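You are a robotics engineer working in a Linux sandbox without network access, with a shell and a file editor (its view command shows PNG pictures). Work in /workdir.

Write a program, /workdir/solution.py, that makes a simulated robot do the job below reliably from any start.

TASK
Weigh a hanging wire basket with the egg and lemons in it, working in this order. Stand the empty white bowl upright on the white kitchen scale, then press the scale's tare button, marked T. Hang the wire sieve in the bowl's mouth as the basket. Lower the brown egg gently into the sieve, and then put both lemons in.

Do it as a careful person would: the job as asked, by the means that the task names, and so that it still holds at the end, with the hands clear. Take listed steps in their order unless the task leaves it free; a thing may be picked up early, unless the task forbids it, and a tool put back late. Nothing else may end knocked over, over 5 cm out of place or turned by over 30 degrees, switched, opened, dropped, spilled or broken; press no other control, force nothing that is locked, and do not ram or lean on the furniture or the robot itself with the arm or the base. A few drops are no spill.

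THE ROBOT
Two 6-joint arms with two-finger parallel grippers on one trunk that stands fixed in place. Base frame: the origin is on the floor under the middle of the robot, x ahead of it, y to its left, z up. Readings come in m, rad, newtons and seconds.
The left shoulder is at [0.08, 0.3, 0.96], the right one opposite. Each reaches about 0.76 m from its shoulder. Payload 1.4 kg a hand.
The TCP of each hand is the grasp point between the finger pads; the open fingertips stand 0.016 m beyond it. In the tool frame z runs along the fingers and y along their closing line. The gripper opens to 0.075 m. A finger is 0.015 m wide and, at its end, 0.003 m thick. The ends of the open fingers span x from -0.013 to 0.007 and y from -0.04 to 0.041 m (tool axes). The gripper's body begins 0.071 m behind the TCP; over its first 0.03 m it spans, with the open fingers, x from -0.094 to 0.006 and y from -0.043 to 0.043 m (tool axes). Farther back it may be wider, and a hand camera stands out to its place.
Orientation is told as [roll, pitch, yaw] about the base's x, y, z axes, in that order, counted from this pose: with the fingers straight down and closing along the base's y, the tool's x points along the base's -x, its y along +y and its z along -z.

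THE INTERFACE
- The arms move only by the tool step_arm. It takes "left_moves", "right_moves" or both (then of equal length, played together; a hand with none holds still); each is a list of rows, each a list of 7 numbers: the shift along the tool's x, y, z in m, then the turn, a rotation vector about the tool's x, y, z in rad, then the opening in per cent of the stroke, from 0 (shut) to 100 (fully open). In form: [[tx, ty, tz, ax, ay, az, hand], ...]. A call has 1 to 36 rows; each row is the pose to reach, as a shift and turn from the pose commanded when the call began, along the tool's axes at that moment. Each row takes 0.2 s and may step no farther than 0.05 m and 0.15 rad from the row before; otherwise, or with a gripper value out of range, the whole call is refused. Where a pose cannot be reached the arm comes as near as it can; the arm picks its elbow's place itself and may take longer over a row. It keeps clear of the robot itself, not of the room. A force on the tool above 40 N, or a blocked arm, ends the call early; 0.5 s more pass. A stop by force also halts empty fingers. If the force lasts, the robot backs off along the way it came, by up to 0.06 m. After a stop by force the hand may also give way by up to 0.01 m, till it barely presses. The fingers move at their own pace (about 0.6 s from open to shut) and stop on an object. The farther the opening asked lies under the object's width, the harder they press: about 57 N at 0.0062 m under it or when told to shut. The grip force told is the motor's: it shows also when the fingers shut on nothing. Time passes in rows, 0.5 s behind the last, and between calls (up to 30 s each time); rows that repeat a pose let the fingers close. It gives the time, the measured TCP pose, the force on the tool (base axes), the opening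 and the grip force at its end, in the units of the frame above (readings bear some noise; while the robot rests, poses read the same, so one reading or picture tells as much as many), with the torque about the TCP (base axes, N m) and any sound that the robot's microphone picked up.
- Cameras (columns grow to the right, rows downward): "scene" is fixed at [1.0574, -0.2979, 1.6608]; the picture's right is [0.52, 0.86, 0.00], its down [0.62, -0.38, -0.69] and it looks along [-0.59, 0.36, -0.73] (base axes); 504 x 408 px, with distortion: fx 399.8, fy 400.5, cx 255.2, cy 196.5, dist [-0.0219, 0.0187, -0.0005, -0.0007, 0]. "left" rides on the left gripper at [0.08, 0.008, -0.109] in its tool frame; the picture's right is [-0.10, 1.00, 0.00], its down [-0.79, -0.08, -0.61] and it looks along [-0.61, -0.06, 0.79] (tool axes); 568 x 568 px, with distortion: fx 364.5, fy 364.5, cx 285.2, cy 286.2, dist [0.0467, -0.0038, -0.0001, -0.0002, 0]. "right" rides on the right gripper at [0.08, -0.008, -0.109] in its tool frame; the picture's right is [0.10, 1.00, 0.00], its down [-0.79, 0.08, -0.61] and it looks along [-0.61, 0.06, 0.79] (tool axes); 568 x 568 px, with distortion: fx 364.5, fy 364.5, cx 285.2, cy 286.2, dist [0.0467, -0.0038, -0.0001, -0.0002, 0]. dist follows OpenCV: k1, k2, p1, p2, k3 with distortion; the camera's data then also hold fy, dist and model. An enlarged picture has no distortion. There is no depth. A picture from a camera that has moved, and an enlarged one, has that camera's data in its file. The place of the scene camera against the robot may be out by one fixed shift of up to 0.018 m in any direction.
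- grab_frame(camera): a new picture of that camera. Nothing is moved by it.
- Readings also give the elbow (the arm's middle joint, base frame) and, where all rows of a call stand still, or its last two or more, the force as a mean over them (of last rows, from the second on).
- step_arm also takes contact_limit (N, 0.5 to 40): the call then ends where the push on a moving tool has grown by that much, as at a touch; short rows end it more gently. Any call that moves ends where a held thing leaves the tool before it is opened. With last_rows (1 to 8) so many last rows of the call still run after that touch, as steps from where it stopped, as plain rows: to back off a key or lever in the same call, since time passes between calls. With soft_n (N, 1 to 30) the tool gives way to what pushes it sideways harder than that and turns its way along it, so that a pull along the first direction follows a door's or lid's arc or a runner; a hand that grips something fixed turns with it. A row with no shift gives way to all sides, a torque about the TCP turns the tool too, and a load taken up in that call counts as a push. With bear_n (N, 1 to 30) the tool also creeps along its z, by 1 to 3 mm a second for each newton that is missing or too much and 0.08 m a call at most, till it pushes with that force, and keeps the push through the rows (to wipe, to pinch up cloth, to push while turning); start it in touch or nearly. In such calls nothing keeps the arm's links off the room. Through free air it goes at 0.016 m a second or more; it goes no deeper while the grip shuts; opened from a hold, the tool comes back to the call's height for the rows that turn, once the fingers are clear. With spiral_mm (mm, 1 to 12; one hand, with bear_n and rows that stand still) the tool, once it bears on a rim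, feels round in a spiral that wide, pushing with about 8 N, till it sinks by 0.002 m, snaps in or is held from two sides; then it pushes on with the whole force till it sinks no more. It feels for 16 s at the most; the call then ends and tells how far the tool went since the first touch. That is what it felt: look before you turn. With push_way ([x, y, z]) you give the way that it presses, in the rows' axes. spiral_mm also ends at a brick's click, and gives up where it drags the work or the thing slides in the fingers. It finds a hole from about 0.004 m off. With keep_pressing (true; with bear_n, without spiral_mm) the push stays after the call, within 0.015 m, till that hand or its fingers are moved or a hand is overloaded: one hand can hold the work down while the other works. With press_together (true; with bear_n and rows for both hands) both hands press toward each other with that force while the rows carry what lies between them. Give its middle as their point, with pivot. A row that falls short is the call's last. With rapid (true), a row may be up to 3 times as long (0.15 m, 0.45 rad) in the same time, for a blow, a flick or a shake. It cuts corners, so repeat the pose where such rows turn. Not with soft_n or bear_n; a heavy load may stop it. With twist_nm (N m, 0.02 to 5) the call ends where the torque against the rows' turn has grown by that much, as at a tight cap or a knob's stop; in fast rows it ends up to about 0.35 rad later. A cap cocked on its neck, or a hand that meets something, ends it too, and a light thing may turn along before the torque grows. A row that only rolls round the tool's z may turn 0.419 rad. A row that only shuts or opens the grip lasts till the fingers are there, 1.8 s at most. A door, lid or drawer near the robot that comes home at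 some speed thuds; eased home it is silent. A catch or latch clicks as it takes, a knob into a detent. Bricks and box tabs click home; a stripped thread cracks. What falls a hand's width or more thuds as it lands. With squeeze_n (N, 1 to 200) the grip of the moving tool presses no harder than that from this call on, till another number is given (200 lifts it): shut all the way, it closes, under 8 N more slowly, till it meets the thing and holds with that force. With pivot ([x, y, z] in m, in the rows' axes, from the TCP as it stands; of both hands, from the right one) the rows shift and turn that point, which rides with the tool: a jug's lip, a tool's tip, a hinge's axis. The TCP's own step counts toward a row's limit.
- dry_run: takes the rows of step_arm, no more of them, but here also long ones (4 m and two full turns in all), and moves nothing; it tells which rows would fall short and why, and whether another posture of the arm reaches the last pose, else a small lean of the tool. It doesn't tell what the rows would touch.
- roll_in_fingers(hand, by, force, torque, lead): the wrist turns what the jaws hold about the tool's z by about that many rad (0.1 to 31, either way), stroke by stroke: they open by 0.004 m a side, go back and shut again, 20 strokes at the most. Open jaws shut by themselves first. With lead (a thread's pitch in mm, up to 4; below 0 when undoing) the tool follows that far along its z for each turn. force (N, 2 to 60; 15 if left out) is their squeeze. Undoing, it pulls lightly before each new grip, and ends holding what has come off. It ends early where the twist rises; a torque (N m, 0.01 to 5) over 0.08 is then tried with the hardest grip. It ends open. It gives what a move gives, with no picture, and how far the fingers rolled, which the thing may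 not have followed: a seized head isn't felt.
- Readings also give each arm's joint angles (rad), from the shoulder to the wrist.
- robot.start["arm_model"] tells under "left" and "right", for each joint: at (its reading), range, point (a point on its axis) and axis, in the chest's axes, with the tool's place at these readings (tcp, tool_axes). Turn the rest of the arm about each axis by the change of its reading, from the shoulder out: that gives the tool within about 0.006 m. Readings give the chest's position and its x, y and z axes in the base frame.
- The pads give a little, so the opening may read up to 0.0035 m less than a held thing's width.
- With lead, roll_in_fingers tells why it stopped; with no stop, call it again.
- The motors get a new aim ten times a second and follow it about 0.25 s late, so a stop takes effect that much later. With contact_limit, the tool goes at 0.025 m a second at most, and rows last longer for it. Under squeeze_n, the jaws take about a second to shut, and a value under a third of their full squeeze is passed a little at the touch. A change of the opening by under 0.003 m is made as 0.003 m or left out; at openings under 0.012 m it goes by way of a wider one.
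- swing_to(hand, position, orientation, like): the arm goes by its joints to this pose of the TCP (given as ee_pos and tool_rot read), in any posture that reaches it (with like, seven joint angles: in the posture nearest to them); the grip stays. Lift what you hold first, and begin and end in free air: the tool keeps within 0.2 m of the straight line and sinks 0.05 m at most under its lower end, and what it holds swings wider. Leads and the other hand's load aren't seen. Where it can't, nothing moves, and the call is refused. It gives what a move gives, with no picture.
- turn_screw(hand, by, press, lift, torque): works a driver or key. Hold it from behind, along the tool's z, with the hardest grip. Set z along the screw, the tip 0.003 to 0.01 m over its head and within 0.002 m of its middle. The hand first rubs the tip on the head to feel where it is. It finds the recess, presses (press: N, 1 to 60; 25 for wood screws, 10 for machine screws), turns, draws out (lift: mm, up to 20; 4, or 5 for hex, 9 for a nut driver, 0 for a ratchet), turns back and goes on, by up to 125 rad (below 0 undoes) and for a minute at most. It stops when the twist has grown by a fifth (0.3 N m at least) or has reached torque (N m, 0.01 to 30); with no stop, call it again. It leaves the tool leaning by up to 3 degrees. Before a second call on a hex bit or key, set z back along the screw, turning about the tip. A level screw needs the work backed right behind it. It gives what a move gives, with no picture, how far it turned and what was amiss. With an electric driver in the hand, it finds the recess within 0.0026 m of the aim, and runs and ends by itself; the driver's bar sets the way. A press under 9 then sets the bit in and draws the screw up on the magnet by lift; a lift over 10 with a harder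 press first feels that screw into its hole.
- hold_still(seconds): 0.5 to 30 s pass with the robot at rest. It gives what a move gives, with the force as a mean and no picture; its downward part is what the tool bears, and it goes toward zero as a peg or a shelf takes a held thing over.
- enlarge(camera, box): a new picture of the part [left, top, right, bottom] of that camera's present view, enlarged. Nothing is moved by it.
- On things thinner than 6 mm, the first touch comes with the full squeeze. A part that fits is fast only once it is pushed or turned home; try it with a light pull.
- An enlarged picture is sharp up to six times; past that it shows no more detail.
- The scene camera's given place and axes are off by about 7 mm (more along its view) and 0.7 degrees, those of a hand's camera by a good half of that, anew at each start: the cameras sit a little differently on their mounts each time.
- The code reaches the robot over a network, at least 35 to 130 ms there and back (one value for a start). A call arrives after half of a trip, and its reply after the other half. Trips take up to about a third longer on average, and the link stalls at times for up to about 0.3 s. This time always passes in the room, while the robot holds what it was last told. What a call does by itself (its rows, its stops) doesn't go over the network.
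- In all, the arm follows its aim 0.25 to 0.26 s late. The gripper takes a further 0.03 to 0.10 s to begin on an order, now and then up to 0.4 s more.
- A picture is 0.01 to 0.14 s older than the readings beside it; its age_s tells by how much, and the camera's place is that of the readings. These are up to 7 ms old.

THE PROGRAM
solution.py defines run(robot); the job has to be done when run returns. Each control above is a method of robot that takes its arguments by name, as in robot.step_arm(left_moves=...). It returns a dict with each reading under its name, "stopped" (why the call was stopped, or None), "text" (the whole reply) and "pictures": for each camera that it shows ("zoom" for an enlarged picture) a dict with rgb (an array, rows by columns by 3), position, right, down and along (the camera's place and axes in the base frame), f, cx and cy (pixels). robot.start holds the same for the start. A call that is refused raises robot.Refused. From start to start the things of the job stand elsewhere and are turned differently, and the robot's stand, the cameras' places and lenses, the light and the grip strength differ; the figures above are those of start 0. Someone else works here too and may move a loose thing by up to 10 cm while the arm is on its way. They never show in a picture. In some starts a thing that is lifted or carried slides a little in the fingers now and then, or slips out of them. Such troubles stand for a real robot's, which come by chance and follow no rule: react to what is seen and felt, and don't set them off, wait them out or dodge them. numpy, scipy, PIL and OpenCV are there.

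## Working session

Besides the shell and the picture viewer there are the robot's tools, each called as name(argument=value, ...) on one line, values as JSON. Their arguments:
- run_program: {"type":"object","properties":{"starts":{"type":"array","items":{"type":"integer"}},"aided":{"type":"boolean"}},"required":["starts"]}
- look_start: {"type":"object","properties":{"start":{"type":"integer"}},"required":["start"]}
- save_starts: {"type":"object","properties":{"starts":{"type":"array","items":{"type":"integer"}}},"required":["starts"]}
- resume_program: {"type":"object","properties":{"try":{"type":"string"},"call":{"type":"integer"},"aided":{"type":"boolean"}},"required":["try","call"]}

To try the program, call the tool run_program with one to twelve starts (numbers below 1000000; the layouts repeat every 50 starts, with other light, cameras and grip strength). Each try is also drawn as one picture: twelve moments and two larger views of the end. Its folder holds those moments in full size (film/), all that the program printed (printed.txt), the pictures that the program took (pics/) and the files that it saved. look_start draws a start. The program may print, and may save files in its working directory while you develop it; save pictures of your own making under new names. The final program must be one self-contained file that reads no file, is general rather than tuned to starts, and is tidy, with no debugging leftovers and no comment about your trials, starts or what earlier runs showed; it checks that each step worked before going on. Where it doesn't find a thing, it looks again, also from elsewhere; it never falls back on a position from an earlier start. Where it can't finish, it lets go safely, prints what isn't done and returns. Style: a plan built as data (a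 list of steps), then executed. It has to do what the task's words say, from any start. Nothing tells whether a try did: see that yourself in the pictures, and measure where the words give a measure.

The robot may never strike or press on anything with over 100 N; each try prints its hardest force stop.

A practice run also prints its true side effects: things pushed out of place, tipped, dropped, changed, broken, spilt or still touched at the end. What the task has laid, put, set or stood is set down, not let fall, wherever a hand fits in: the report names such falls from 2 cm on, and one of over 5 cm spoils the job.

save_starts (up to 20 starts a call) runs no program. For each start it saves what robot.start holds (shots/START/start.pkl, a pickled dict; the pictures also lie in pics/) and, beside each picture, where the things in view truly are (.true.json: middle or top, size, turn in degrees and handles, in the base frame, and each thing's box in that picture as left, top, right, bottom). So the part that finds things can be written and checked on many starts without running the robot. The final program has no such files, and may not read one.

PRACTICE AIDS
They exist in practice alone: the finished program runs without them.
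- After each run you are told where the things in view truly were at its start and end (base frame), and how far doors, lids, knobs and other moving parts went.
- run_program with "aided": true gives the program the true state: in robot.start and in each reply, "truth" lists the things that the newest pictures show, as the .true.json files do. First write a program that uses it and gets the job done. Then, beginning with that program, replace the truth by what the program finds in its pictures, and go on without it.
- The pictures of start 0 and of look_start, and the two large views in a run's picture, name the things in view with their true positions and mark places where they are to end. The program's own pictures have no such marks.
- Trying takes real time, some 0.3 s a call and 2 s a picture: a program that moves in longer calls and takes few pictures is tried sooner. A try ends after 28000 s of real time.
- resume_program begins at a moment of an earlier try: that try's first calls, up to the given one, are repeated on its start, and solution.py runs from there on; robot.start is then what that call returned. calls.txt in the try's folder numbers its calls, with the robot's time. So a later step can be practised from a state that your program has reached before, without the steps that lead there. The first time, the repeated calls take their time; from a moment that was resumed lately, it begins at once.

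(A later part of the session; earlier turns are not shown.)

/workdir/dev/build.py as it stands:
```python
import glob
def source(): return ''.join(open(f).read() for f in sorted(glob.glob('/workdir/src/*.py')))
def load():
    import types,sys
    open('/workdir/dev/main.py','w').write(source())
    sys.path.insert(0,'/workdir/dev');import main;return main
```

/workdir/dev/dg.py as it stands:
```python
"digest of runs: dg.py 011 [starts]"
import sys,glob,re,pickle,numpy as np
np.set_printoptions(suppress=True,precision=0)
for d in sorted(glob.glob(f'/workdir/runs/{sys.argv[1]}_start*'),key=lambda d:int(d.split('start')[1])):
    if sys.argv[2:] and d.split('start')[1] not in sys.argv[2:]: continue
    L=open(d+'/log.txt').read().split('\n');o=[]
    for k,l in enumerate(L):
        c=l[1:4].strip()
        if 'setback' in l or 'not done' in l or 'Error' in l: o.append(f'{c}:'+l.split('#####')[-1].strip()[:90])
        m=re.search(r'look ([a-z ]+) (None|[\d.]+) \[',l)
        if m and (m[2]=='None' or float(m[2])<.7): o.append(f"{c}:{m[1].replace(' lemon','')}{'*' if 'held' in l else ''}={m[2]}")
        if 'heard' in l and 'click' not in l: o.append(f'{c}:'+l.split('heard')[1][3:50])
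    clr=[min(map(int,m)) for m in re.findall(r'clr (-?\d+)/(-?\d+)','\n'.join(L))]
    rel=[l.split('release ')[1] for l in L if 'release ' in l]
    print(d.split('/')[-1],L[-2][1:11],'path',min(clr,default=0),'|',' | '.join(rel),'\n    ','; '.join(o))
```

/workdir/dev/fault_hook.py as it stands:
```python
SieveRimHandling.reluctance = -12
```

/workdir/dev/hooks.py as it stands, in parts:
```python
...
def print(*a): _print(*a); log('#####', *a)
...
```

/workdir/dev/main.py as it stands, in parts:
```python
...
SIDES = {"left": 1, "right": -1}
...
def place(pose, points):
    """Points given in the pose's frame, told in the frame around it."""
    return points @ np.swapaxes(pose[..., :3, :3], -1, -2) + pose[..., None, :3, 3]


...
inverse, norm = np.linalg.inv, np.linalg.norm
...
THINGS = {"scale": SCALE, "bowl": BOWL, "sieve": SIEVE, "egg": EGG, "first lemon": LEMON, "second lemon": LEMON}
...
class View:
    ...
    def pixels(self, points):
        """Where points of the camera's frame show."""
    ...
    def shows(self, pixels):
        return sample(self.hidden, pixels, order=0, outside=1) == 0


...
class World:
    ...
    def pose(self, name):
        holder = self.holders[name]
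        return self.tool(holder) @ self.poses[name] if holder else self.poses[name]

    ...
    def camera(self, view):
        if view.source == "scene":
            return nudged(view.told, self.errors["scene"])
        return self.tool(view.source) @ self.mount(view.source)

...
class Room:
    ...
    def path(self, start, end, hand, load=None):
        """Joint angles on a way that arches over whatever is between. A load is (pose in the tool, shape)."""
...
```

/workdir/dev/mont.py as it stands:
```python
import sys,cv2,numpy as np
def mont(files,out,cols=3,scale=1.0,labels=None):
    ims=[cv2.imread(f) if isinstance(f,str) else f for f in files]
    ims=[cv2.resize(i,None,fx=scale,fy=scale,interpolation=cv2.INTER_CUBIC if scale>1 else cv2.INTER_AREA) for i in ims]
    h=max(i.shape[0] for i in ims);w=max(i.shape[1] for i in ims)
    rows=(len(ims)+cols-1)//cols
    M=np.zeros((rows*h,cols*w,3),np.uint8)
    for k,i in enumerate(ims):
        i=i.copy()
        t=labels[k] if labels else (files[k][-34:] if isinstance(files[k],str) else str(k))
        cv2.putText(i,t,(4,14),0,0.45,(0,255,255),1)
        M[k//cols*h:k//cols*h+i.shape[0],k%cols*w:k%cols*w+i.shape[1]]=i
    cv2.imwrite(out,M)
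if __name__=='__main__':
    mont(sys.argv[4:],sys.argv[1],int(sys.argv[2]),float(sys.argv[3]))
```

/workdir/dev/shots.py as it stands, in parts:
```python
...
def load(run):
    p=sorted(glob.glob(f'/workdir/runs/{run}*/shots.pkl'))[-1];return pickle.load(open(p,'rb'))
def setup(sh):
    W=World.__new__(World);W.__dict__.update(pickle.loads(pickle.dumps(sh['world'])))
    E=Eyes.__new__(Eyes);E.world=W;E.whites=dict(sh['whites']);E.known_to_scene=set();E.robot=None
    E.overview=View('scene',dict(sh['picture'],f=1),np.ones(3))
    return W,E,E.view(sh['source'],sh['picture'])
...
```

View /workdir/view/a.png

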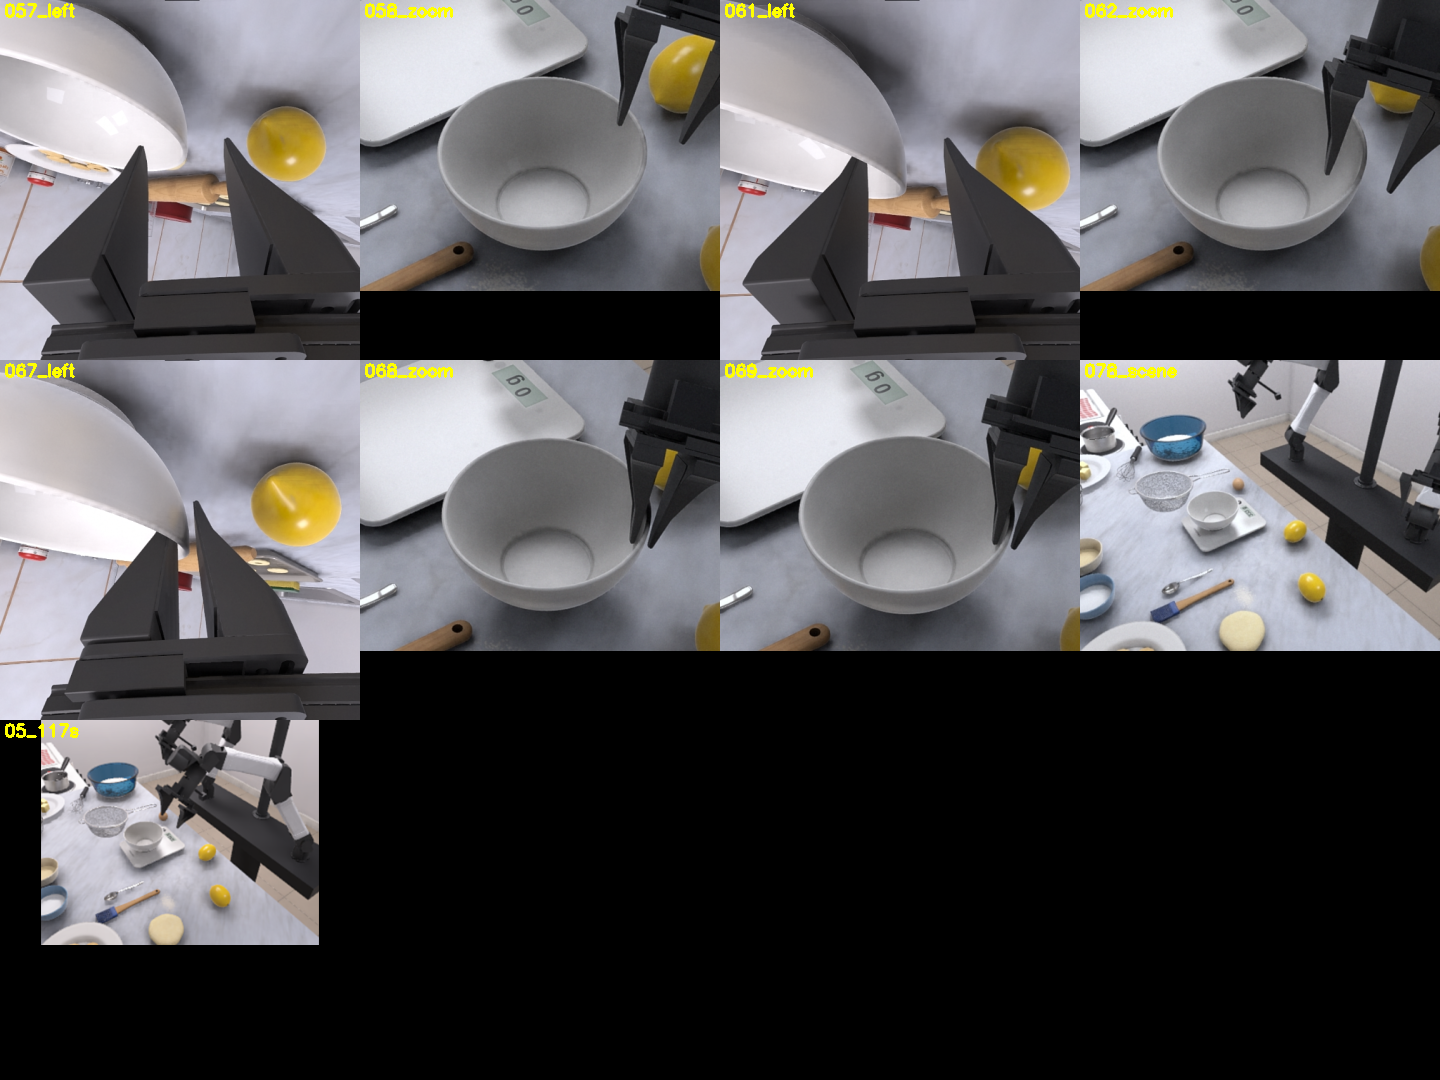

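run_program(starts=[400,403,410,413,409,428], aided=true)

```text
start 400: the program ran to its end; ended at 441 s after 239 calls; force stops 0; side effects: none; picture: runs/026_start400/film.png
truly, at the start (base frame, m): cereal bowl middle [0.58, 0.21, 0.934], turned -180.0 degrees; kitchen scale pan top [0.578, 0.01, 0.918], turned -90.0 degrees; kitchen scale tare button middle [0.474, -0.045, 0.919], slid to -0.0 (shut 0.0, open 0.002); sieve middle [0.6, -0.19, 0.946], turned -180.0 degrees; egg middle [0.42, -0.14, 0.92], turned -22.0 degrees; lemon middle [0.449, 0.17, 0.928]; lemon middle [0.506, 0.342, 0.929]; glass mixing bowl middle [0.5, -0.51, 0.959], turned -90.0 degrees; top baking unit drawer middle [0.584, -0.338, 0.771], slid to 0.0 (shut 0.0, open 0.475); second baking unit drawer middle [0.584, -0.338, 0.629], slid to 0.0 (shut 0.0, open 0.475); kitchen scale middle [0.56, 0.01, 0.909], turned -90.0 degrees; biscuit dough middle [0.7, 0.35, 0.912]; right baking cupboard door middle [0.386, 0.184, 0.506], turned to 0.0 degrees (shut 0.0, open 108.0)
truly, at the end (base frame, m): cereal bowl middle [0.576, 0.01, 0.952], turned 156.0 degrees; kitchen scale tare button middle [0.474, -0.045, 0.919], slid to -0.0 (shut 0.0, open 0.002); sieve middle [0.512, -0.001, 1.007], turned -171.0 degrees; egg middle [0.594, 0.029, 0.983], turned -78.0 degrees; lemon middle [0.571, -0.017, 0.99]; lemon middle [0.556, 0.041, 1.011]; glass mixing bowl middle [0.5, -0.51, 0.959], turned -90.0 degrees; top baking unit drawer middle [0.584, -0.338, 0.771], slid to 0.0 (shut 0.0, open 0.475)
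truly, parts that move: kitchen scale tare button slides from 0 (shut) to 2 (open) mm: -0 at the start, -0 to 2 on the way, -0 at the end; top baking unit drawer slides from 0 (shut) to 475 (open) mm: 0 at the start, 0 to 0 on the way, 0 at the end; second baking unit drawer slides from 0 (shut) to 475 (open) mm: 0 at the start, 0 to 0 on the way, 0 at the end; right baking cupboard door turns from 0 (shut) to 108 (open) degrees: 0 at the start, 0 to 0 on the way, 0 at the end
bring the empty hands above the things
find the things
stand the bowl on the scale
press the tare button
hang the sieve in the bowl
lower the egg into the sieve
put the first lemon in
put the second lemon in
draw back and look the result over
all done

start 403: the program ran to its end; ended at 442 s after 253 calls; force stops 0; side effects: none; picture: runs/026_start403/film.png
truly, at the start (base frame, m): cereal bowl middle [0.63, 0.21, 0.934], turned -180.0 degrees; kitchen scale pan top [0.628, 0.01, 0.918], turned -90.0 degrees; kitchen scale tare button middle [0.524, -0.045, 0.919], slid to -0.0 (shut 0.0, open 0.002); sieve middle [0.65, -0.19, 0.946], turned -180.0 degrees; egg middle [0.47, -0.14, 0.92], turned -22.0 degrees; lemon middle [0.437, 0.035, 0.928]; lemon middle [0.505, 0.245, 0.929]; glass mixing bowl middle [0.55, -0.51, 0.959], turned -90.0 degrees; top baking unit drawer middle [0.634, -0.338, 0.771], slid to 0.0 (shut 0.0, open 0.475); right baking cupboard door middle [0.436, 0.184, 0.506], turned to 0.0 degrees (shut 0.0, open 108.0); second baking unit drawer middle [0.634, -0.338, 0.629], slid to 0.0 (shut 0.0, open 0.475); kitchen scale middle [0.61, 0.01, 0.909], turned -90.0 degrees; biscuit dough middle [0.75, 0.35, 0.912]
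truly, at the end (base frame, m): cereal bowl middle [0.617, 0.009, 0.952], turned 180.0 degrees; kitchen scale pan top [0.628, 0.01, 0.918], turned -90.0 degrees; kitchen scale tare button middle [0.524, -0.045, 0.919], slid to -0.0 (shut 0.0, open 0.002); sieve middle [0.56, -0.014, 0.996], turned -159.0 degrees; egg middle [0.578, 0.013, 0.981], turned 170.0 degrees; lemon middle [0.627, 0.046, 1.0]; lemon middle [0.624, -0.016, 0.994]; glass mixing bowl middle [0.55, -0.51, 0.959], turned -90.0 degrees
truly, parts that move: kitchen scale tare button slides from 0 (shut) to 2 (open) mm: -0 at the start, -0 to 0.7 on the way, -0 at the end; top baking unit drawer slides from 0 (shut) to 475 (open) mm: 0 at the start, 0 to 0 on the way, 0 at the end; right baking cupboard door turns from 0 (shut) to 108 (open) degrees: 0 at the start, 0 to 0 on the way, 0 at the end; second baking unit drawer slides from 0 (shut) to 475 (open) mm: 0 at the start, 0 to 0 on the way, 0 at the end
bring the empty hands above the things
find the things
stand the bowl on the scale
press the tare button
hang the sieve in the bowl
lower the egg into the sieve
put the first lemon in
put the second lemon in
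draw back and look the result over
all done

start 410: the program ran to its end; ended at 414 s after 228 calls; force stops 0; side effects: none; picture: runs/026_start410/film.png
truly, at the start (base frame, m): cereal bowl middle [0.53, 0.16, 0.934], turned -180.0 degrees; kitchen scale pan top [0.528, -0.04, 0.918], turned -90.0 degrees; kitchen scale tare button middle [0.424, -0.095, 0.919], slid to -0.0 (shut 0.0, open 0.002); sieve middle [0.55, -0.24, 0.946], turned -180.0 degrees; egg middle [0.37, -0.19, 0.92], turned -22.0 degrees; lemon middle [0.346, 0.21, 0.928]; lemon middle [0.432, 0.319, 0.929]; glass mixing bowl middle [0.45, -0.56, 0.959], turned -90.0 degrees; biscuit dough middle [0.65, 0.3, 0.912]; top baking unit drawer middle [0.534, -0.388, 0.771], slid to 0.0 (shut 0.0, open 0.475); kitchen scale middle [0.51, -0.04, 0.909], turned -90.0 degrees; whisk middle [0.639, -0.552, 0.922], turned 62.0 degrees; pastry brush middle [0.7, 0.16, 0.906], turned -2.0 degrees
truly, at the end (base frame, m): cereal bowl middle [0.532, -0.042, 0.952], turned 171.0 degrees; kitchen scale tare button middle [0.424, -0.095, 0.919], slid to -0.0 (shut 0.0, open 0.002); sieve middle [0.466, -0.044, 1.009], turned -179.0 degrees; egg middle [0.563, -0.035, 0.983], turned -112.0 degrees; lemon middle [0.531, -0.07, 0.989]; lemon middle [0.52, -0.008, 1.001]; glass mixing bowl middle [0.45, -0.56, 0.959], turned -90.0 degrees; biscuit dough middle [0.65, 0.3, 0.912]; whisk middle [0.639, -0.552, 0.922], turned 62.0 degrees
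truly, parts that move: kitchen scale tare button slides from 0 (shut) to 2 (open) mm: -0 at the start, -0 to 1.5 on the way, -0 at the end; top baking unit drawer slides from 0 (shut) to 475 (open) mm: 0 at the start, 0 to 0 on the way, 0 at the end; right baking cupboard door turns from 0 (shut) to 108 (open) degrees: 0 at the start, 0 to 0 on the way, 0 at the end
find the things
stand the bowl on the scale
press the tare button
hang the sieve in the bowl
lower the egg into the sieve
put the first lemon in
put the second lemon in
draw back and look the result over
all done

start 413: the program ran to its end; ended at 406 s after 231 calls; force stops 0; side effects: none; picture: runs/026_start413/film.png
truly, at the start (base frame, m): cereal bowl middle [0.53, 0.11, 0.934], turned -180.0 degrees; kitchen scale pan top [0.528, -0.09, 0.918], turned -90.0 degrees; kitchen scale tare button middle [0.424, -0.145, 0.919], slid to -0.0 (shut 0.0, open 0.002); sieve middle [0.55, -0.29, 0.946], turned -180.0 degrees; egg middle [0.37, -0.24, 0.92], turned -22.0 degrees; lemon middle [0.39, 0.166, 0.928]; lemon middle [0.389, 0.287, 0.929]; glass mixing bowl middle [0.45, -0.61, 0.959], turned -90.0 degrees; biscuit dough middle [0.65, 0.25, 0.912]; top baking unit drawer middle [0.534, -0.438, 0.771], slid to 0.0 (shut 0.0, open 0.475); unbaked ring biscuit middle [0.645, 0.54, 0.906], turned -67.0 degrees; whisk middle [0.639, -0.602, 0.922], turned 62.0 degrees
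truly, at the end (base frame, m): cereal bowl middle [0.528, -0.092, 0.952], turned 141.0 degrees; kitchen scale pan top [0.528, -0.09, 0.918], turned -90.0 degrees; kitchen scale tare button middle [0.424, -0.145, 0.919], slid to -0.0 (shut 0.0, open 0.002); sieve middle [0.463, -0.1, 1.007], turned -174.0 degrees; egg middle [0.551, -0.072, 0.982], turned -75.0 degrees; lemon middle [0.537, -0.122, 0.993]; lemon middle [0.502, -0.064, 1.0]; glass mixing bowl middle [0.45, -0.61, 0.959], turned -90.0 degrees; top baking unit drawer middle [0.534, -0.438, 0.771], slid to 0.0 (shut 0.0, open 0.475); kitchen scale middle [0.51, -0.09, 0.909], turned -90.0 degrees; biscuit dough middle [0.65, 0.25, 0.912]; unbaked ring biscuit middle [0.645, 0.54, 0.906], turned -67.0 degrees
truly, parts that move: kitchen scale tare button slides from 0 (shut) to 2 (open) mm: -0 at the start, -0 to 2 on the way, -0 at the end; top baking unit drawer slides from 0 (shut) to 475 (open) mm: 0 at the start, 0 to 0 on the way, 0 at the end
find the things
stand the bowl on the scale
press the tare button
hang the sieve in the bowl
lower the egg into the sieve
put the first lemon in
put the second lemon in
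draw back and look the result over
all done

start 409: the program ran to its end; ended at 443 s after 243 calls; force stops 0; side effects: none; picture: runs/026_start409/film.png
truly, at the start (base frame, m): cereal bowl middle [0.63, 0.11, 0.934], turned -180.0 degrees; kitchen scale pan top [0.628, -0.09, 0.918], turned -90.0 degrees; kitchen scale tare button middle [0.524, -0.145, 0.919], slid to -0.0 (shut 0.0, open 0.002); sieve middle [0.65, -0.29, 0.946], turned -180.0 degrees; egg middle [0.47, -0.24, 0.92], turned -22.0 degrees; lemon middle [0.442, -0.061, 0.928]; lemon middle [0.467, 0.293, 0.929]; kitchen scale middle [0.61, -0.09, 0.909], turned -90.0 degrees; top baking unit drawer middle [0.634, -0.438, 0.771], slid to 0.0 (shut 0.0, open 0.475); glass mixing bowl middle [0.55, -0.61, 0.959], turned -90.0 degrees; second baking unit drawer middle [0.634, -0.438, 0.629], slid to 0.0 (shut 0.0, open 0.475); biscuit dough middle [0.75, 0.25, 0.912]
truly, at the end (base frame, m): cereal bowl middle [0.614, -0.089, 0.952], turned -166.0 degrees; kitchen scale tare button middle [0.524, -0.145, 0.919], slid to -0.0 (shut 0.0, open 0.002); sieve middle [0.554, -0.114, 1.008], turned -158.0 degrees; egg middle [0.646, -0.069, 0.985], turned 87.0 degrees; lemon middle [0.625, -0.117, 0.99]; lemon middle [0.591, -0.061, 0.995]; glass mixing bowl middle [0.55, -0.61, 0.959], turned -90.0 degrees
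truly, parts that move: kitchen scale tare button slides from 0 (shut) to 2 (open) mm: -0 at the start, -0 to 1.4 on the way, -0 at the end; top baking unit drawer slides from 0 (shut) to 475 (open) mm: 0 at the start, 0 to 0 on the way, 0 at the end; second baking unit drawer slides from 0 (shut) to 475 (open) mm: 0 at the start, 0 to 0 on the way, 0 at the end; right baking cupboard door turns from 0 (shut) to 108 (open) degrees: 0 at the start, 0 to 0 on the way, 0 at the end
bring the empty hands above the things
find the things
stand the bowl on the scale
press the tare button
hang the sieve in the bowl
lower the egg into the sieve
put the first lemon in
put the second lemon in
draw back and look the result over
all done

start 428: the program ran to its end; ended at 503 s after 306 calls; force stops 0; side effects: none; picture: runs/026_start428/film.png
truly, at the start (base frame, m): cereal bowl middle [0.68, 0.06, 0.934], turned -180.0 degrees; kitchen scale pan top [0.678, -0.14, 0.918], turned -90.0 degrees; kitchen scale tare button middle [0.574, -0.195, 0.919], slid to -0.0 (shut 0.0, open 0.002); sieve middle [0.7, -0.34, 0.946], turned -180.0 degrees; egg middle [0.52, -0.29, 0.92], turned -22.0 degrees; lemon middle [0.476, -0.051, 0.928]; lemon middle [0.488, 0.25, 0.929]; kitchen scale middle [0.66, -0.14, 0.909], turned -90.0 degrees; top baking unit drawer middle [0.684, -0.488, 0.771], slid to 0.0 (shut 0.0, open 0.475); glass mixing bowl middle [0.6, -0.66, 0.959], turned -90.0 degrees; second baking unit drawer middle [0.684, -0.488, 0.629], slid to 0.0 (shut 0.0, open 0.475)
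truly, at the end (base frame, m): cereal bowl middle [0.669, -0.139, 0.952], turned 174.0 degrees; kitchen scale tare button middle [0.574, -0.195, 0.919], slid to -0.0 (shut 0.0, open 0.002); sieve middle [0.605, -0.148, 1.009], turned -172.0 degrees; egg middle [0.703, -0.146, 0.982], turned -47.0 degrees; lemon middle [0.661, -0.12, 0.99]; lemon middle [0.488, 0.25, 0.929]
truly, parts that move: kitchen scale tare button slides from 0 (shut) to 2 (open) mm: -0 at the start, -0 to 1.9 on the way, -0 at the end; top baking unit drawer slides from 0 (shut) to 475 (open) mm: 0 at the start, 0 to 0 on the way, 0 at the end; second baking unit drawer slides from 0 (shut) to 475 (open) mm: 0 at the start, 0 to 0 on the way, 0 at the end; right baking cupboard door turns from 0 (shut) to 108 (open) degrees: 0 at the start, 0 to 0 on the way, 0 at the end
bring the empty hands above the things
find the things
stand the bowl on the scale
press the tare button
hang the sieve in the bowl
lower the egg into the sieve
put the first lemon in
put the second lemon in
setback: the second lemon has moved
bring the empty hands above the things
put the second lemon in
setback: the second lemon has moved
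bring the empty hands above the things
put the second lemon in
setback: the second lemon has moved
bring the empty hands above the things
put the second lemon in
setback: the second lemon is not where it was
bring the empty hands above the things
find the things
put the second lemon in
setback: the second lemon has moved
bring the empty hands above the things
not done: put the second lemon in; draw back and look the result over
```

```bash
cd /workdir
python3 dev/dg.py 026; for s in 400 403 410 413 409 428; do grep -h "plan grasp sieve" runs/026_start$s/log.txt | tail -1 | cut -c1-120;  grep -hE "slid sie" runs/026_start$s/log.txt; done; awk '/put the second lemon/{f=1} f' runs/026_start428/log.txt | grep -vE "fingers|slide" | cut -c1-260 | head -48
```

```text
026_start400 238 440.4] path 3 | bow d1,-0 c30 | sie d4,4 c30 | egg d4,-6 c6 | fir d3,-30 c9 | sec d24,-33 c7 
     150:egg*=None; 214:second*=0.62
026_start403 252 441.7] path 35 | bow d3,-0 c34 | sie d14,1 c31 | egg d9,-7 c4 | fir d5,-31 c10 | sec d6,-28 c3 
     162:egg*=None; 189:first*=0.69; 209:egg=0.66; 222:second=None; 234:first=0.62
026_start409 242 442.7] path 34 | bow d2,-0 c40 | sie d2,-2 c28 | egg d7,-1 c2 | fir d5,-23 c8 | sec d12,-42 c9 
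     184:first*=0.62; 218:second*=0.62; 222:first=None; 238:egg=0.4; 240:first=0.0
026_start410 227 413.9] path 10 | bow d2,0 c27 | sie d0,-0 c33 | egg d3,-7 c4 | fir d6,-22 c7 | sec d6,-30 c9 
     175:first*=0.6; 177:first*=0.53; 182:first*=None; 215:second*=0.67
026_start413 230 406.0] path 3 | bow d4,-0 c37 | sie d2,0 c33 | egg d13,-4 c3 | fir d5,-18 c6 | sec d22,-31 c7 
     
026_start428 305 502.4] path 34 | bow d3,0 c20 | sie d2,-2 c30 | egg d7,-2 c4 | fir d13,-27 c8 
     229:second=0.44; 229:setback: the second lemon has moved; 246:second=0.44; 246:setback: the second lemon has moved; 264:second=0.64; 264:setback: the second lemon has moved; 282:second=0.0; 282:setback: the second lemon is not where it was; 300:second=0.68; 300:setback: the second lemon has moved; 305:not done: put the second lemon in; draw back and look the result over
[ 95 170.1] plan grasp sieve SieveRim right -3.9 [267.4  75.  -16.1  12.5  -0.3 -14.8] tilt 52
[108 189.5] slid sie [ 0.6  1.6 -0.6]
[102 178.9] plan grasp sieve SieveRim right -0.2 [-241.9   81.2   79.2   34.1   -0.4  -20.3] tilt 68
[117 196.0] slid sie [ 3.1 -2.4  0.2]
[ 94 158.8] plan grasp sieve SieveRim right -6.0 [-251.1   40.6   62.6   10.2   -0.3  -15.5] tilt 36
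[107 175.0] slid sie [ 1.3 -2.7 -0. ]
[ 92 149.4] plan grasp sieve SieveRim right -6.3 [277.8  45.6 -80.5  10.   -0.1 -11.5] tilt 38
[108 166.5] slid sie [-2.2  0.9 -0.3]
[101 173.5] plan grasp sieve SieveRim right -2.7 [262.6  69.8 -70.1  35.3  -0.3 -13.9] tilt 50
[115 190.3] slid sie [-0.6 -0.3 -3. ]
[106 176.7] plan grasp sieve SieveRim right -0.8 [-241.2   91.8   67.1   15.7   -0.3  -14.3] tilt 60
[120 196.5] slid sie [ 1.8 -2.6 -2.3]
[218 384.3] ##### put the second lemon in
[219 388.6]   travel right to [ 284.8 -381.8 1093.4] tilt 37 off [0.6 0.8 5.3] 1.3 clr 61/99 F [1.7 0.9 2.7] w 75.0 g 0.0
[221 388.6] look sieve 0.87 [s221:1.00/0.87/1.2] at [ 671.4 -123.8  956. ] yaw 10 tilt 1.7 err [ 3.5 12.8 -0.3]
[221 388.6] plan delivery second lemon 69.5 tilt 72 rel [-45.1  13.6  90.2]
[221 388.6] plan grasp second lemon FruitHan left 73.1 [94.5 -0.   0.  31.4 -0.2] tilt 18
[221 388.6] plan grasp second lemon FruitHan right 1235.9 [-75.   17.5 -66.6 -53.5   0.8] tilt 47
[223 397.3]   travel left to [453.6 261.5 991.7] tilt 18 off [0.1 0.8 0.8] 1.1 clr 36/99 F [-5.   1.7 -3.8] w 75.0 g 0.1
[225 397.3] look second lemon 0.92 [l224:1.00/0.00/0.3 s225:0.38/0.92/0.6] at [479.5 256.4 928.6] yaw -11 tilt 0.1 err [-8.5  6.4 -0.4]
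[225 397.3] plan grasp second lemon FruitHan left 3.6 [94.5 -0.   0.  31.4 -0.2] tilt 18
[229 400.6] look second lemon 0.44 [l228:1.00/0.00/0.4 l228:1.00/0.00/0.6 s229:0.00/1.00/0.4 s229:0.47/0.00/0.0 s229:0.53/0.00/0.0 s229:0.72/0.00/0.0 s229:0.00/0.00/0.0 l228:0.84/0.44/5.4 l228:0.91/0.00/1.8 l228:0.72/0.00/7.8 l228:0.88/0.00/5.9 l228:1.00/0.00/
[229 400.6] ##### setback: the second lemon has moved
[229 400.6] ##### bring the empty hands above the things
[233 407.1] ##### put the second lemon in
[234 409.1]   travel left to [ 284.8  381.8 1093.4] tilt 37 off [ 2.2 -1.3 -0.1] 1.2 clr 68/99 F [ 1.6 -1.8  5.3] w 75.0 g 0.1
[236 409.1] look sieve 0.87 [s236:1.00/0.87/1.2] at [ 671.4 -123.8  956. ] yaw 10 tilt 1.7 err [ 3.5 12.8 -0.3]
[238 409.1] look second lemon 0.94 [s237:1.00/0.00/0.3 s237:1.00/0.00/0.4 s238:1.00/0.94/5.7 s238:1.00/0.00/2.5 s238:1.00/0.00/10.2 s238:1.00/0.00/10.9 s238:1.00/0.00/2.6 s238:1.00/0.00/7.5] at [480.2 255.9 928.7] yaw -10 tilt 0.3 err [-7.8  5.9 -0.3]
[238 409.1] plan delivery second lemon 69.6 tilt 72 rel [-45.4  12.1  89.9]
[238 409.1] plan grasp second lemon FruitHan left 73.3 [57.9  0.   0.  32.  -0.2] tilt 18
[238 409.1] plan grasp second lemon FruitHan right 1233.3 [-100.    15.7  -66.8  -53.3    0.8] tilt 47
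[240 420.0]   travel left to [453.9 260.8 991.6] tilt 18 off [-0.1  4.3  1.8] 1.0 clr 39/99 F [-6.1  1.8 -3.1] w 75.0 g 0.0
[242 420.0] look second lemon 0.92 [l241:1.00/0.00/0.5 s242:0.38/0.92/0.5] at [480.2 255.9 928.7] yaw -10 tilt 0.3 err [-7.8  5.9 -0.3]
[242 420.0] plan grasp second lemon FruitHan left 3.7 [57.9  0.   0.  32.  -0.2] tilt 18
[246 423.4] look second lemon 0.44 [l245:1.00/0.00/0.5 s246:0.00/1.00/1.0 s246:0.59/0.00/0.0 s246:0.50/0.00/0.0 s246:0.69/0.00/0.0 s246:0.00/0.00/0.0 s246:0.12/0.00/0.0 l245:0.84/0.44/5.4 l245:0.94/0.00/1.4 l245:1.00/0.00/5.4 l245:0.72/0.00/0.0 l245:0.72/0.00/
[246 423.4] ##### setback: the second lemon has moved
[246 423.4] ##### bring the empty hands above the things
[250 429.9] ##### put the second lemon in
[251 431.9]   travel left to [ 284.8  381.8 1093.4] tilt 37 off [ 5.3  0.5 -1.1] 1.0 clr 69/99 F [ 2.3 -1.6  4.5] w 75.0 g 0.1
[253 431.9] look sieve 0.87 [s253:1.00/0.87/1.2] at [ 671.5 -123.9  956. ] yaw 10 tilt 1.7 err [ 3.5 12.7 -0.3]
[255 431.9] look second lemon 0.94 [s254:1.00/0.00/0.0 s255:1.00/0.94/5.5 s255:1.00/0.00/2.1 s255:1.00/0.00/9.2 s255:1.00/0.00/2.5 s255:1.00/0.00/7.3] at [480.3 256.  928.8] yaw -11 tilt 0.4 err [-7.7  6.  -0.2]
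[255 431.9] plan delivery second lemon 69.6 tilt 72 rel [-45.3  12.9  90.1]
[255 431.9] plan grasp second lemon FruitHan left 73.2 [65.1  0.   0.  32.  -0.2] tilt 18
[255 431.9] plan grasp second lemon FruitHan right 1235.1 [-92.   15.1 -67.3 -53.1   0.8] tilt 48
[257 442.8]   travel left to [454.  260.8 991.6] tilt 18 off [-4.7  3.2  0.8] 0.8 clr 39/99 F [-5.3  1.3 -1.4] w 75.0 g 0.1
[259 442.8] look second lemon 0.92 [l258:1.00/0.00/0.4 l258:1.00/0.00/0.5 s259:0.38/0.92/0.5] at [480.3 256.  928.8] yaw -11 tilt 0.4 err [-7.7  6.  -0.2]
[259 442.8] plan grasp second lemon FruitHan left 3.7 [65.1  0.   0.  32.  -0.2] tilt 18
[264 446.8] look second lemon 0.64 [l263:1.00/0.00/0.3 l263:1.00/0.00/0.5 s264:0.00/1.00/0.5 s264:0.56/0.00/0.0 s264:0.53/0.00/0.0 s264:0.62/0.00/0.0 s264:0.47/0.00/0.0 s264:0.00/0.00/0.0 l263:0.84/0.41/4.9 l263:0.78/0.64/5.7 l263:0.72/0.00/0.0 l263:1.00/0.00/
[264 446.8] ##### setback: the second lemon has moved
[264 446.8] ##### bring the empty hands above the things
[268 453.3] ##### put the second lemon in
[269 455.3]   travel left to [ 284.8  381.8 1093.4] tilt 37 off [ 0.6 -1.3  0.2] 0.8 clr 55/99 F [ 0.9 -1.5  3.2] w 75.0 g 0.0
[271 455.3] look sieve 0.88 [s271:1.00/0.88/1.2] at [ 671.3 -123.6  955.9] yaw 10 tilt 1.7 err [ 3.4 13.  -0.3]
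[273 455.3] look second lemon 0.94 [s272:1.00/0.00/0.0 s273:1.00/0.94/5.7 s273:1.00/0.00/7.1 s273:1.00/0.00/2.9 s273:1.00/0.00/10.4 s273:1.00/0.00/2.0 s273:1.00/0.00/8.8] at [479.9 256.1 928.6] yaw -11 tilt 0.5 err [-8.1  6.1 -0.4]
[273 455.3] plan delivery second lemon 69.5 tilt 72 rel [-45.6  12.1  89.9]
[273 455.3] plan grasp second lemon FruitHan left 73.2 [61.1 -0.1  0.  31.4 -0.2] tilt 18
[273 455.3] plan grasp second lemon FruitHan right 1239.6 [-40.3  15.8 -66.9 -53.4   0.8] tilt 48
[275 466.1]   travel left to [454.  261.  991.7] tilt 18 off [-2.   6.5  1.2] 1.2 clr 40/99 F [-6.6  2.  -4.3] w 75.0 g 0.0
[277 466.1] look second lemon 0.91 [l276:1.00/0.00/0.5 s277:0.34/0.91/0.5] at [479.9 256.1 928.6] yaw -11 tilt 0.5 err [-8.1  6.1 -0.4]
[277 466.1] plan grasp second lemon FruitHan left 3.7 [61.1 -0.1  0.  31.4 -0.2] tilt 18
```

```bash
cd /workdir/dev && cat shots.py | head -40; cat > /tmp/t10.py <<'EOF'
import sys; sys.path.insert(0,'/workdir/dev')
from shots import *
S=load('026_start428');np.set_printoptions(precision=3,suppress=True)
print('whites',S[-1]['whites'])
for s in S:
    if s['source']!='left': continue
    W,E,v=setup(s);o=[]
    for n in ('egg','first lemon','second lemon'):
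        if n not in W.poses: continue
        rel=inverse(W.camera(v))@W.pose(n);p=place(rel,THINGS[n].patch);px=v.pixels(p);ok=v.shows(px)&(p[:,2]>0)
        if ok.sum()>8:
            c,r=np.int32(px[ok]).T;col=np.median(v.colour[r,c],0);o.append(f"{n[:3]} rgb{np.median(s['picture']['rgb'][r,c],0).astype(int)} r-b {col[0]-col[2]:.2f} r-g {col[0]-col[1]:.3f}")
    print(s['call'],' | '.join(o))
EOF
python3 /tmp/t10.py; python3 shots.py 026_start428 3 0.8 224 228 229 241 263 299
```

```text
import build;M=build.load()
from main import *
import pickle,lib,glob,sys
from mont import mont
np.set_printoptions(suppress=True,linewidth=170,precision=1)
def load(run):
    p=sorted(glob.glob(f'/workdir/runs/{run}*/shots.pkl'))[-1];return pickle.load(open(p,'rb'))
def setup(sh):
    W=World.__new__(World);W.__dict__.update(pickle.loads(pickle.dumps(sh['world'])))
    E=Eyes.__new__(Eyes);E.world=W;E.whites=dict(sh['whites']);E.known_to_scene=set();E.robot=None
    E.overview=View('scene',dict(sh['picture'],f=1),np.ones(3))
    return W,E,E.view(sh['source'],sh['picture'])
def drawn(sh,mask=True):
    W,E,v=setup(sh);im=lib.bgr(v.picture['rgb'])
    if mask:
        cs,_=cv2.findContours(v.hidden,cv2.RETR_LIST,cv2.CHAIN_APPROX_NONE);cv2.drawContours(im,cs,-1,(255,128,0),1)
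    seen={}
    for f in sh['fits']:seen[(f['name'],tuple((f['relative'][:3,3]*200).round()))]=f
    for f in seen.values():
        s=THINGS[f['name']];lib.draw(im,v.pixels(place(f['relative'],s.outline(inverse(f['relative'])[:3,3])[0][:,2])),(0,255,0) if f['match']>.6 else (0,0,255),1)
    return im,f"{sh['source'][0]}{sh['call']} "+' '.join(f"{f['name'][:3]} {f['shown']:.2f}/{f['match']:.2f}" for f in list(seen.values())[:3])
if __name__=='__main__':
    S={s['call']:s for s in load(sys.argv[1])};cols=int(sys.argv[2]);sc=float(sys.argv[3])
    o=[drawn(S[int(c)]) for c in sys.argv[4:]]
    mont([a for a,b in o],'/workdir/view/a.png',cols,sc,[b for a,b in o])
whites {'scene': array([0.984, 0.982, 1.034], dtype=float32), 'left': array([0.983, 0.997, 1.02 ], dtype=float32), 'right': array([1.006, 0.991, 1.003], dtype=float32)}
24 fir rgb[210 172  31] r-b 0.42 r-g 0.088
27 egg rgb[172 176 186] r-b -0.01 r-g -0.003 | fir rgb[140 137 116] r-b 0.01 r-g 0.002
30 egg rgb[170 173 183] r-b -0.01 r-g 0.000 | fir rgb[133 124 115] r-b 0.06 r-g 0.027
224 sec rgb[125 123 101] r-b 0.05 r-g 0.017
228 sec rgb[136 132 132] r-b 0.00 r-g 0.004
241 sec rgb[133 133 111] r-b 0.02 r-g 0.006
245 sec rgb[135 132 125] r-b 0.02 r-g 0.010
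258 sec rgb[152 141 109] r-b 0.09 r-g 0.026
263 sec rgb[138 135 130] r-b 0.01 r-g 0.006
276 sec rgb[142 139 117] r-b 0.04 r-g 0.015
281 sec rgb[128 125 105] r-b 0.05 r-g 0.017
294 sec rgb[118 118 102] r-b 0.00 r-g 0.003
299 sec rgb[128 125 114] r-b 0.06 r-g 0.015
```

View /workdir/view/a.png

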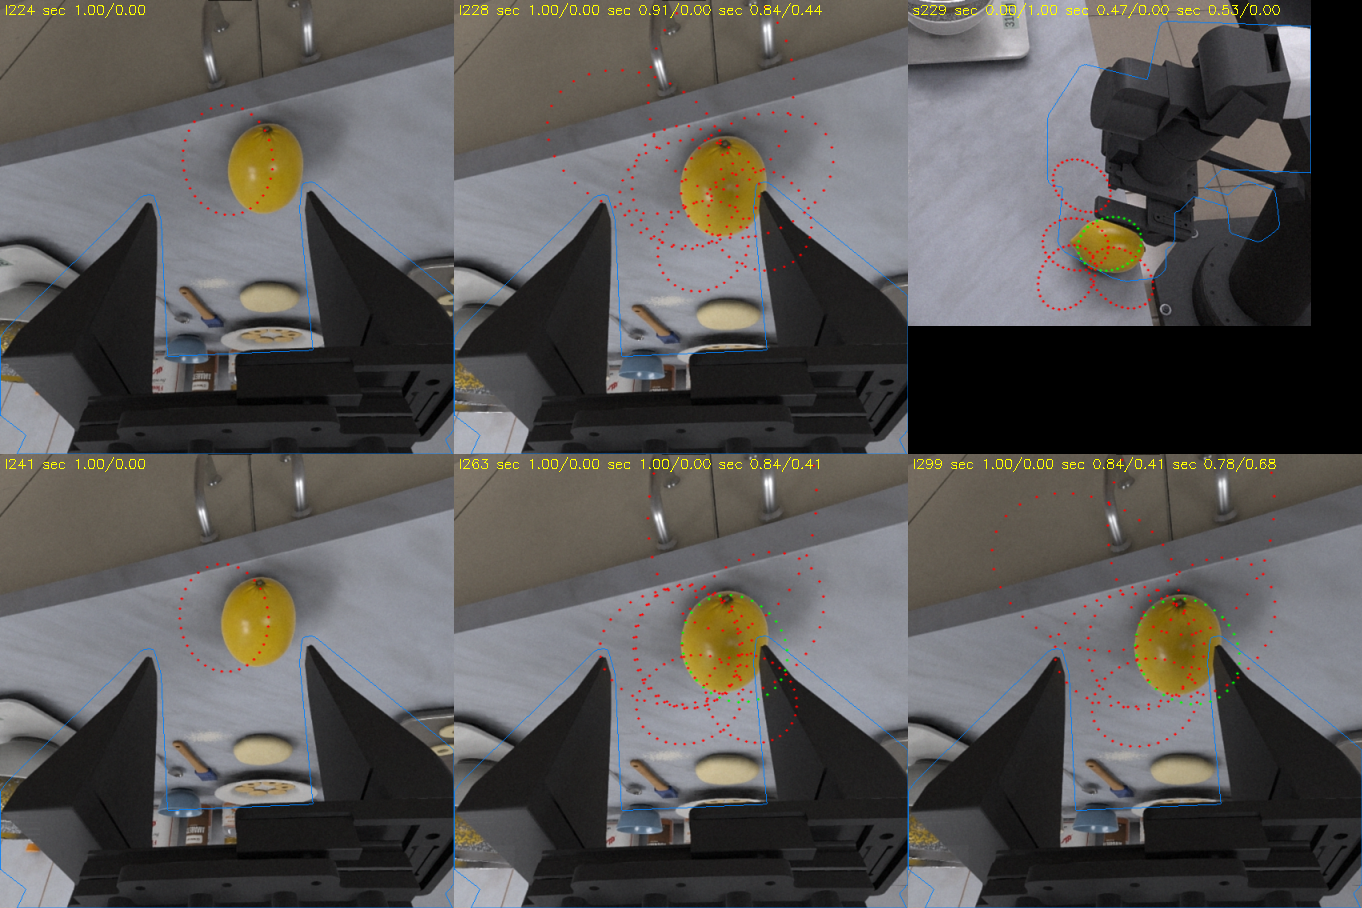

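```bash
cd /workdir/dev && sed -n 1,45p ../runs/026_start428/log.txt | grep -vE "fingers|slide" | cut -c1-230; cat > /tmp/t11.py <<'EOF'
import sys; sys.path.insert(0,'/workdir/dev')
from shots import *
S=load(sys.argv[1]);np.set_printoptions(precision=1,suppress=True)
for s in S:
    if s['call'] in map(int,sys.argv[2:]):
        w=s['world'];e=w['errors'];sd=np.sqrt(np.diag(w['covariance']))
        for side in SIDES: print(s['call'],s['source'],side,'off',np.degrees(e[side,'offset']),'sd',np.degrees(sd[w['slot'][side,'offset']]),'mount',e[side,'mount'][:3]*1e3,np.degrees(e[side,'mount'][3:]))
        print('    scene',e['scene'][:3]*1e3,np.degrees(e['scene'][3:]))
EOF
python3 /tmp/t11.py 026_start428 24 27 30 224; python3 shots.py 026_start428 3 0.8 24 25 27 28 30 31
```

```text
[  0   0.0] ##### bring the empty hands above the things
[  8  13.5] ##### find the things
[  9  15.9]   travel left to [ 284.8  381.8 1093.4] tilt 37 off [-2.8 -2.3  5.1] 0.5 clr 35/99 F [ 2.4 -1.   3.2] w 75.0 g 0.0
[ 10  17.6]   travel right to [ 284.8 -381.8 1093.4] tilt 37 off [0.3 1.2 2.3] 0.1 clr 34/99 F [1.6 0.9 3.1] w 75.0 g 0.2
[ 12  17.6] look scale 0.91 [s12:1.00/0.86/1.7 s12:1.00/0.91/1.3] at [ 665.4 -132.7  900. ] yaw 0 tilt 0.1 err [ 5.4  7.3 -0. ]
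[ 12  17.6] find scale [] at [ 665.4 -132.7  900. ] yaw 0 tilt 0.1 err [ 5.4  7.3 -0. ]
[ 14  17.6] look bowl 0.93 [s14:1.00/0.93/0.8] at [681.4  65.5 900. ] yaw -0 tilt 0.1 err [1.4 5.5 0. ]
[ 14  17.6] find bowl [] at [681.4  65.5 900. ] yaw -0 tilt 0.1 err [1.4 5.5 0. ]
[ 16  17.6] look sieve 0.83 [s16:1.00/0.83/0.9] at [ 774.8 -328.3  900.2] yaw 0 tilt 6.4 err [ 6.7 10.6  1.5]
[ 16  17.6] find sieve [] at [ 774.8 -328.3  900.2] yaw 0 tilt 6.4 err [ 6.7 10.6  1.5]
[ 18  17.6] look egg 0.78 [s18:1.00/0.78/0.6] at [ 526.4 -281.3  921. ] yaw 78 tilt 0.7 err [6.4 8.7 1. ]
[ 18  17.6] find egg [] at [ 526.4 -281.3  921. ] yaw 78 tilt 0.7 err [6.4 8.7 1. ]
[ 20  17.6] look first lemon 1.0 [s20:1.00/1.00/0.5] at [478.9 -45.3 928.6] yaw -77 tilt 0.2 err [2.9 5.7 0.6]
[ 20  17.6] find first lemon [] at [478.9 -45.3 928.6] yaw -77 tilt 0.2 err [2.9 5.7 0.6]
[ 22  17.6] look second lemon 0.94 [s22:1.00/0.94/0.7] at [487.9 253.4 928.6] yaw -12 tilt 0.1 err [-0.1  3.4 -0.4]
[ 22  17.6] find second lemon [] at [487.9 253.4 928.6] yaw -12 tilt 0.1 err [-0.1  3.4 -0.4]
[ 23  42.0]   travel left to [ 470.3  -51.5 1087.7] tilt 42 off [-2.3  3.7  6.9] 0.7 clr 93/99 F [-10.    8.2  -8.1] w 75.0 g 0.1
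[ 25  42.0] look scale 0.93 [l24:1.00/0.05/0.4 l24:0.99/0.37/3.5 s25:0.94/0.93/0.4] at [ 663.  -132.9  899.9] yaw 0 tilt 0.1 err [ 3.   7.1 -0.1]
[ 26  45.9]   travel left to [ 468.5   -8.6 1066.9] tilt 39 off [  0.3  -1.9 -10.6] 1.1 clr 77/99 F [-1.3  1.9 -3.6] w 75.0 g 0.1
[ 28  45.9] look scale 0.91 [s28:0.94/0.91/0.3 l27:1.00/0.22/0.9 l27:0.97/0.34/3.6] at [ 628.5 -130.6  899.9] yaw -0 tilt 0.1 err [-31.5   9.4  -0.1]
[ 29  49.7]   travel left to [ 512.2   21.8 1086.9] tilt 39 off [-1.8 -1.7 -0.7] 0.4 clr 82/99 F [-2.5  1.  -2.6] w 75.0 g 0.0
[ 31  49.7] look scale 0.9 [l30:0.96/0.15/0.9 l30:0.94/0.18/1.1 s31:0.79/0.90/0.3] at [ 628.5 -130.6  899.9] yaw -0 tilt 0.1 err [-31.5   9.4  -0.1]
[ 32  55.3]   travel left to [ 284.8  381.8 1093.4] tilt 37 off [3.2 3.2 3.1] 1.6 clr 94/99 F [ 1.6 -0.3  4.4] w 75.0 g 0.0
[ 33  59.6]   travel right to [ 523.8 -200.3 1082.8] tilt 29 off [-3.9 -0.7  6.6] 0.8 clr 75/99 F [-8.6 -2.7 -7.8] w 75.0 g 0.1
[ 35  59.6] look scale 0.93 [r34:0.96/0.18/0.7 r34:1.00/0.42/2.1 s35:0.94/0.93/0.3] at [ 628.5 -130.6  899.9] yaw -0 tilt 0.1 err [-31.5   9.4  -0.1]
[ 36  63.7]   travel right to [ 501.6 -171.7 1067.2] tilt 30 off [ 1.   1.7 -2.3] 1.0 clr 94/99 F [4.7 1.6 2. ] w 75.0 g 0.0
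[ 37  63.7] look scale 1.0 [r37:1.00/0.99/3.2] at [ 654.5 -126.2  900. ] yaw 1 tilt 0.2 err [-5.5 13.8 -0. ]
[ 38  67.0]   travel right to [ 515.9 -133.3 1083.8] tilt 31 off [ 2.  -0.1 -1.9] 0.5 clr 94/99 F [-4.  -1.2 -2.3] w 75.0 g 0.1
[ 39  67.0] look scale 1.0 [r39:0.97/1.00/1.0] at [ 655.2 -128.9  899.9] yaw 1 tilt 0.3 err [-4.8 11.1 -0.1]
[ 39  67.0] ##### stand the bowl on the scale
[ 40  70.5]   travel right to [ 284.8 -381.8 1093.4] tilt 37 off [1.5 1.6 0.2] 0.9 clr 56/99 F [2.7 0.6 3.3] w 75.0 g 0.1
[ 41  70.5] plan grasp bowl BowlHand left 84.2 [-277.9  110.    49.8   10.5   -1.6    1.2   -2.6] tilt 64
[ 41  70.5] plan grasp bowl BowlHand right 76.9 [266.2 110.  -32.8 -30.1  -1.6   0.   -0. ] tilt 64
[ 43  80.8]   travel right to [ 574.1   51.5 1055. ] tilt 64 off [-6.6 -5.9 -1.7] 1.0 clr 78/99 F [-6.7 -4.4 -2.7] w 44.1 g 0.1
[ 45  80.8] look bowl 0.92 [s45:1.00/0.92/0.5 r44:0.42/0.80/1.3] at [671.5  69.7 900.3] yaw 0 tilt 0.1 err [-8.5  9.7  0.3]
[ 45  80.8] plan grasp bowl BowlHand right 76.9 [266.4 110.  -31.5 -17.4  -1.6   0.1  -0. ] tilt 64
24 left left off [ 0.  0. -0.  0. -0.  0.] sd [2. 2. 2. 2. 2. 2.] mount [-1.3 -0.1  3.9] [ 0.3  0.1 -0.2]
24 left right off [0. 0. 0. 0. 0. 0.] sd [2. 2. 2. 2. 2. 2.] mount [-3.6 -1.6  4.7] [-0.2 -0.1  0.1]
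    scene [ 0.2 -0.2 -0.6] [0.4 0.8 0. ]
27 left left off [ 1.8  3.5  0.8 -0.8 -0.4  1.1] sd [1.1 1.2 1.6 1.6 1.4 1.6] mount [-1.4 -0.1  4. ] [ 0.3  0.1 -0.2]
27 left right off [0. 0. 0. 0. 0. 0.] sd [2. 2. 2. 2. 2. 2.] mount [-3.6 -1.6  4.7] [-0.2 -0.1  0.1]
    scene [-20.3   2.4  -0.5] [ 0.4  1.  -0.8]
30 left left off [ 1.8  3.5  0.8 -0.8 -0.4  1.1] sd [1.1 1.2 1.6 1.6 1.4 1.6] mount [-1.4 -0.1  4. ] [ 0.3  0.1 -0.2]
30 left right off [0. 0. 0. 0. 0. 0.] sd [2. 2. 2. 2. 2. 2.] mount [-3.6 -1.6  4.7] [-0.2 -0.1  0.1]
    scene [-20.3   2.4  -0.5] [ 0.4  1.  -0.8]
224 left left off [ 3.8  6.  -0.8 -3.7  0.2  2.7] sd [0.7 1.  1.5 1.5 1.4 1.5] mount [-1.6  0.   4.1] [ 0.3  0.2 -0.1]
224 left right off [ 1.5 -0.5  0.8 -1.7  0.5  1.4] sd [0.5 0.6 1.  0.5 0.3 0.4] mount [-3.2 -1.7  4.5] [-0.2 -0.2  0.1]
    scene [-12.6   5.6  -0.9] [0.4 1.  0.9]
```

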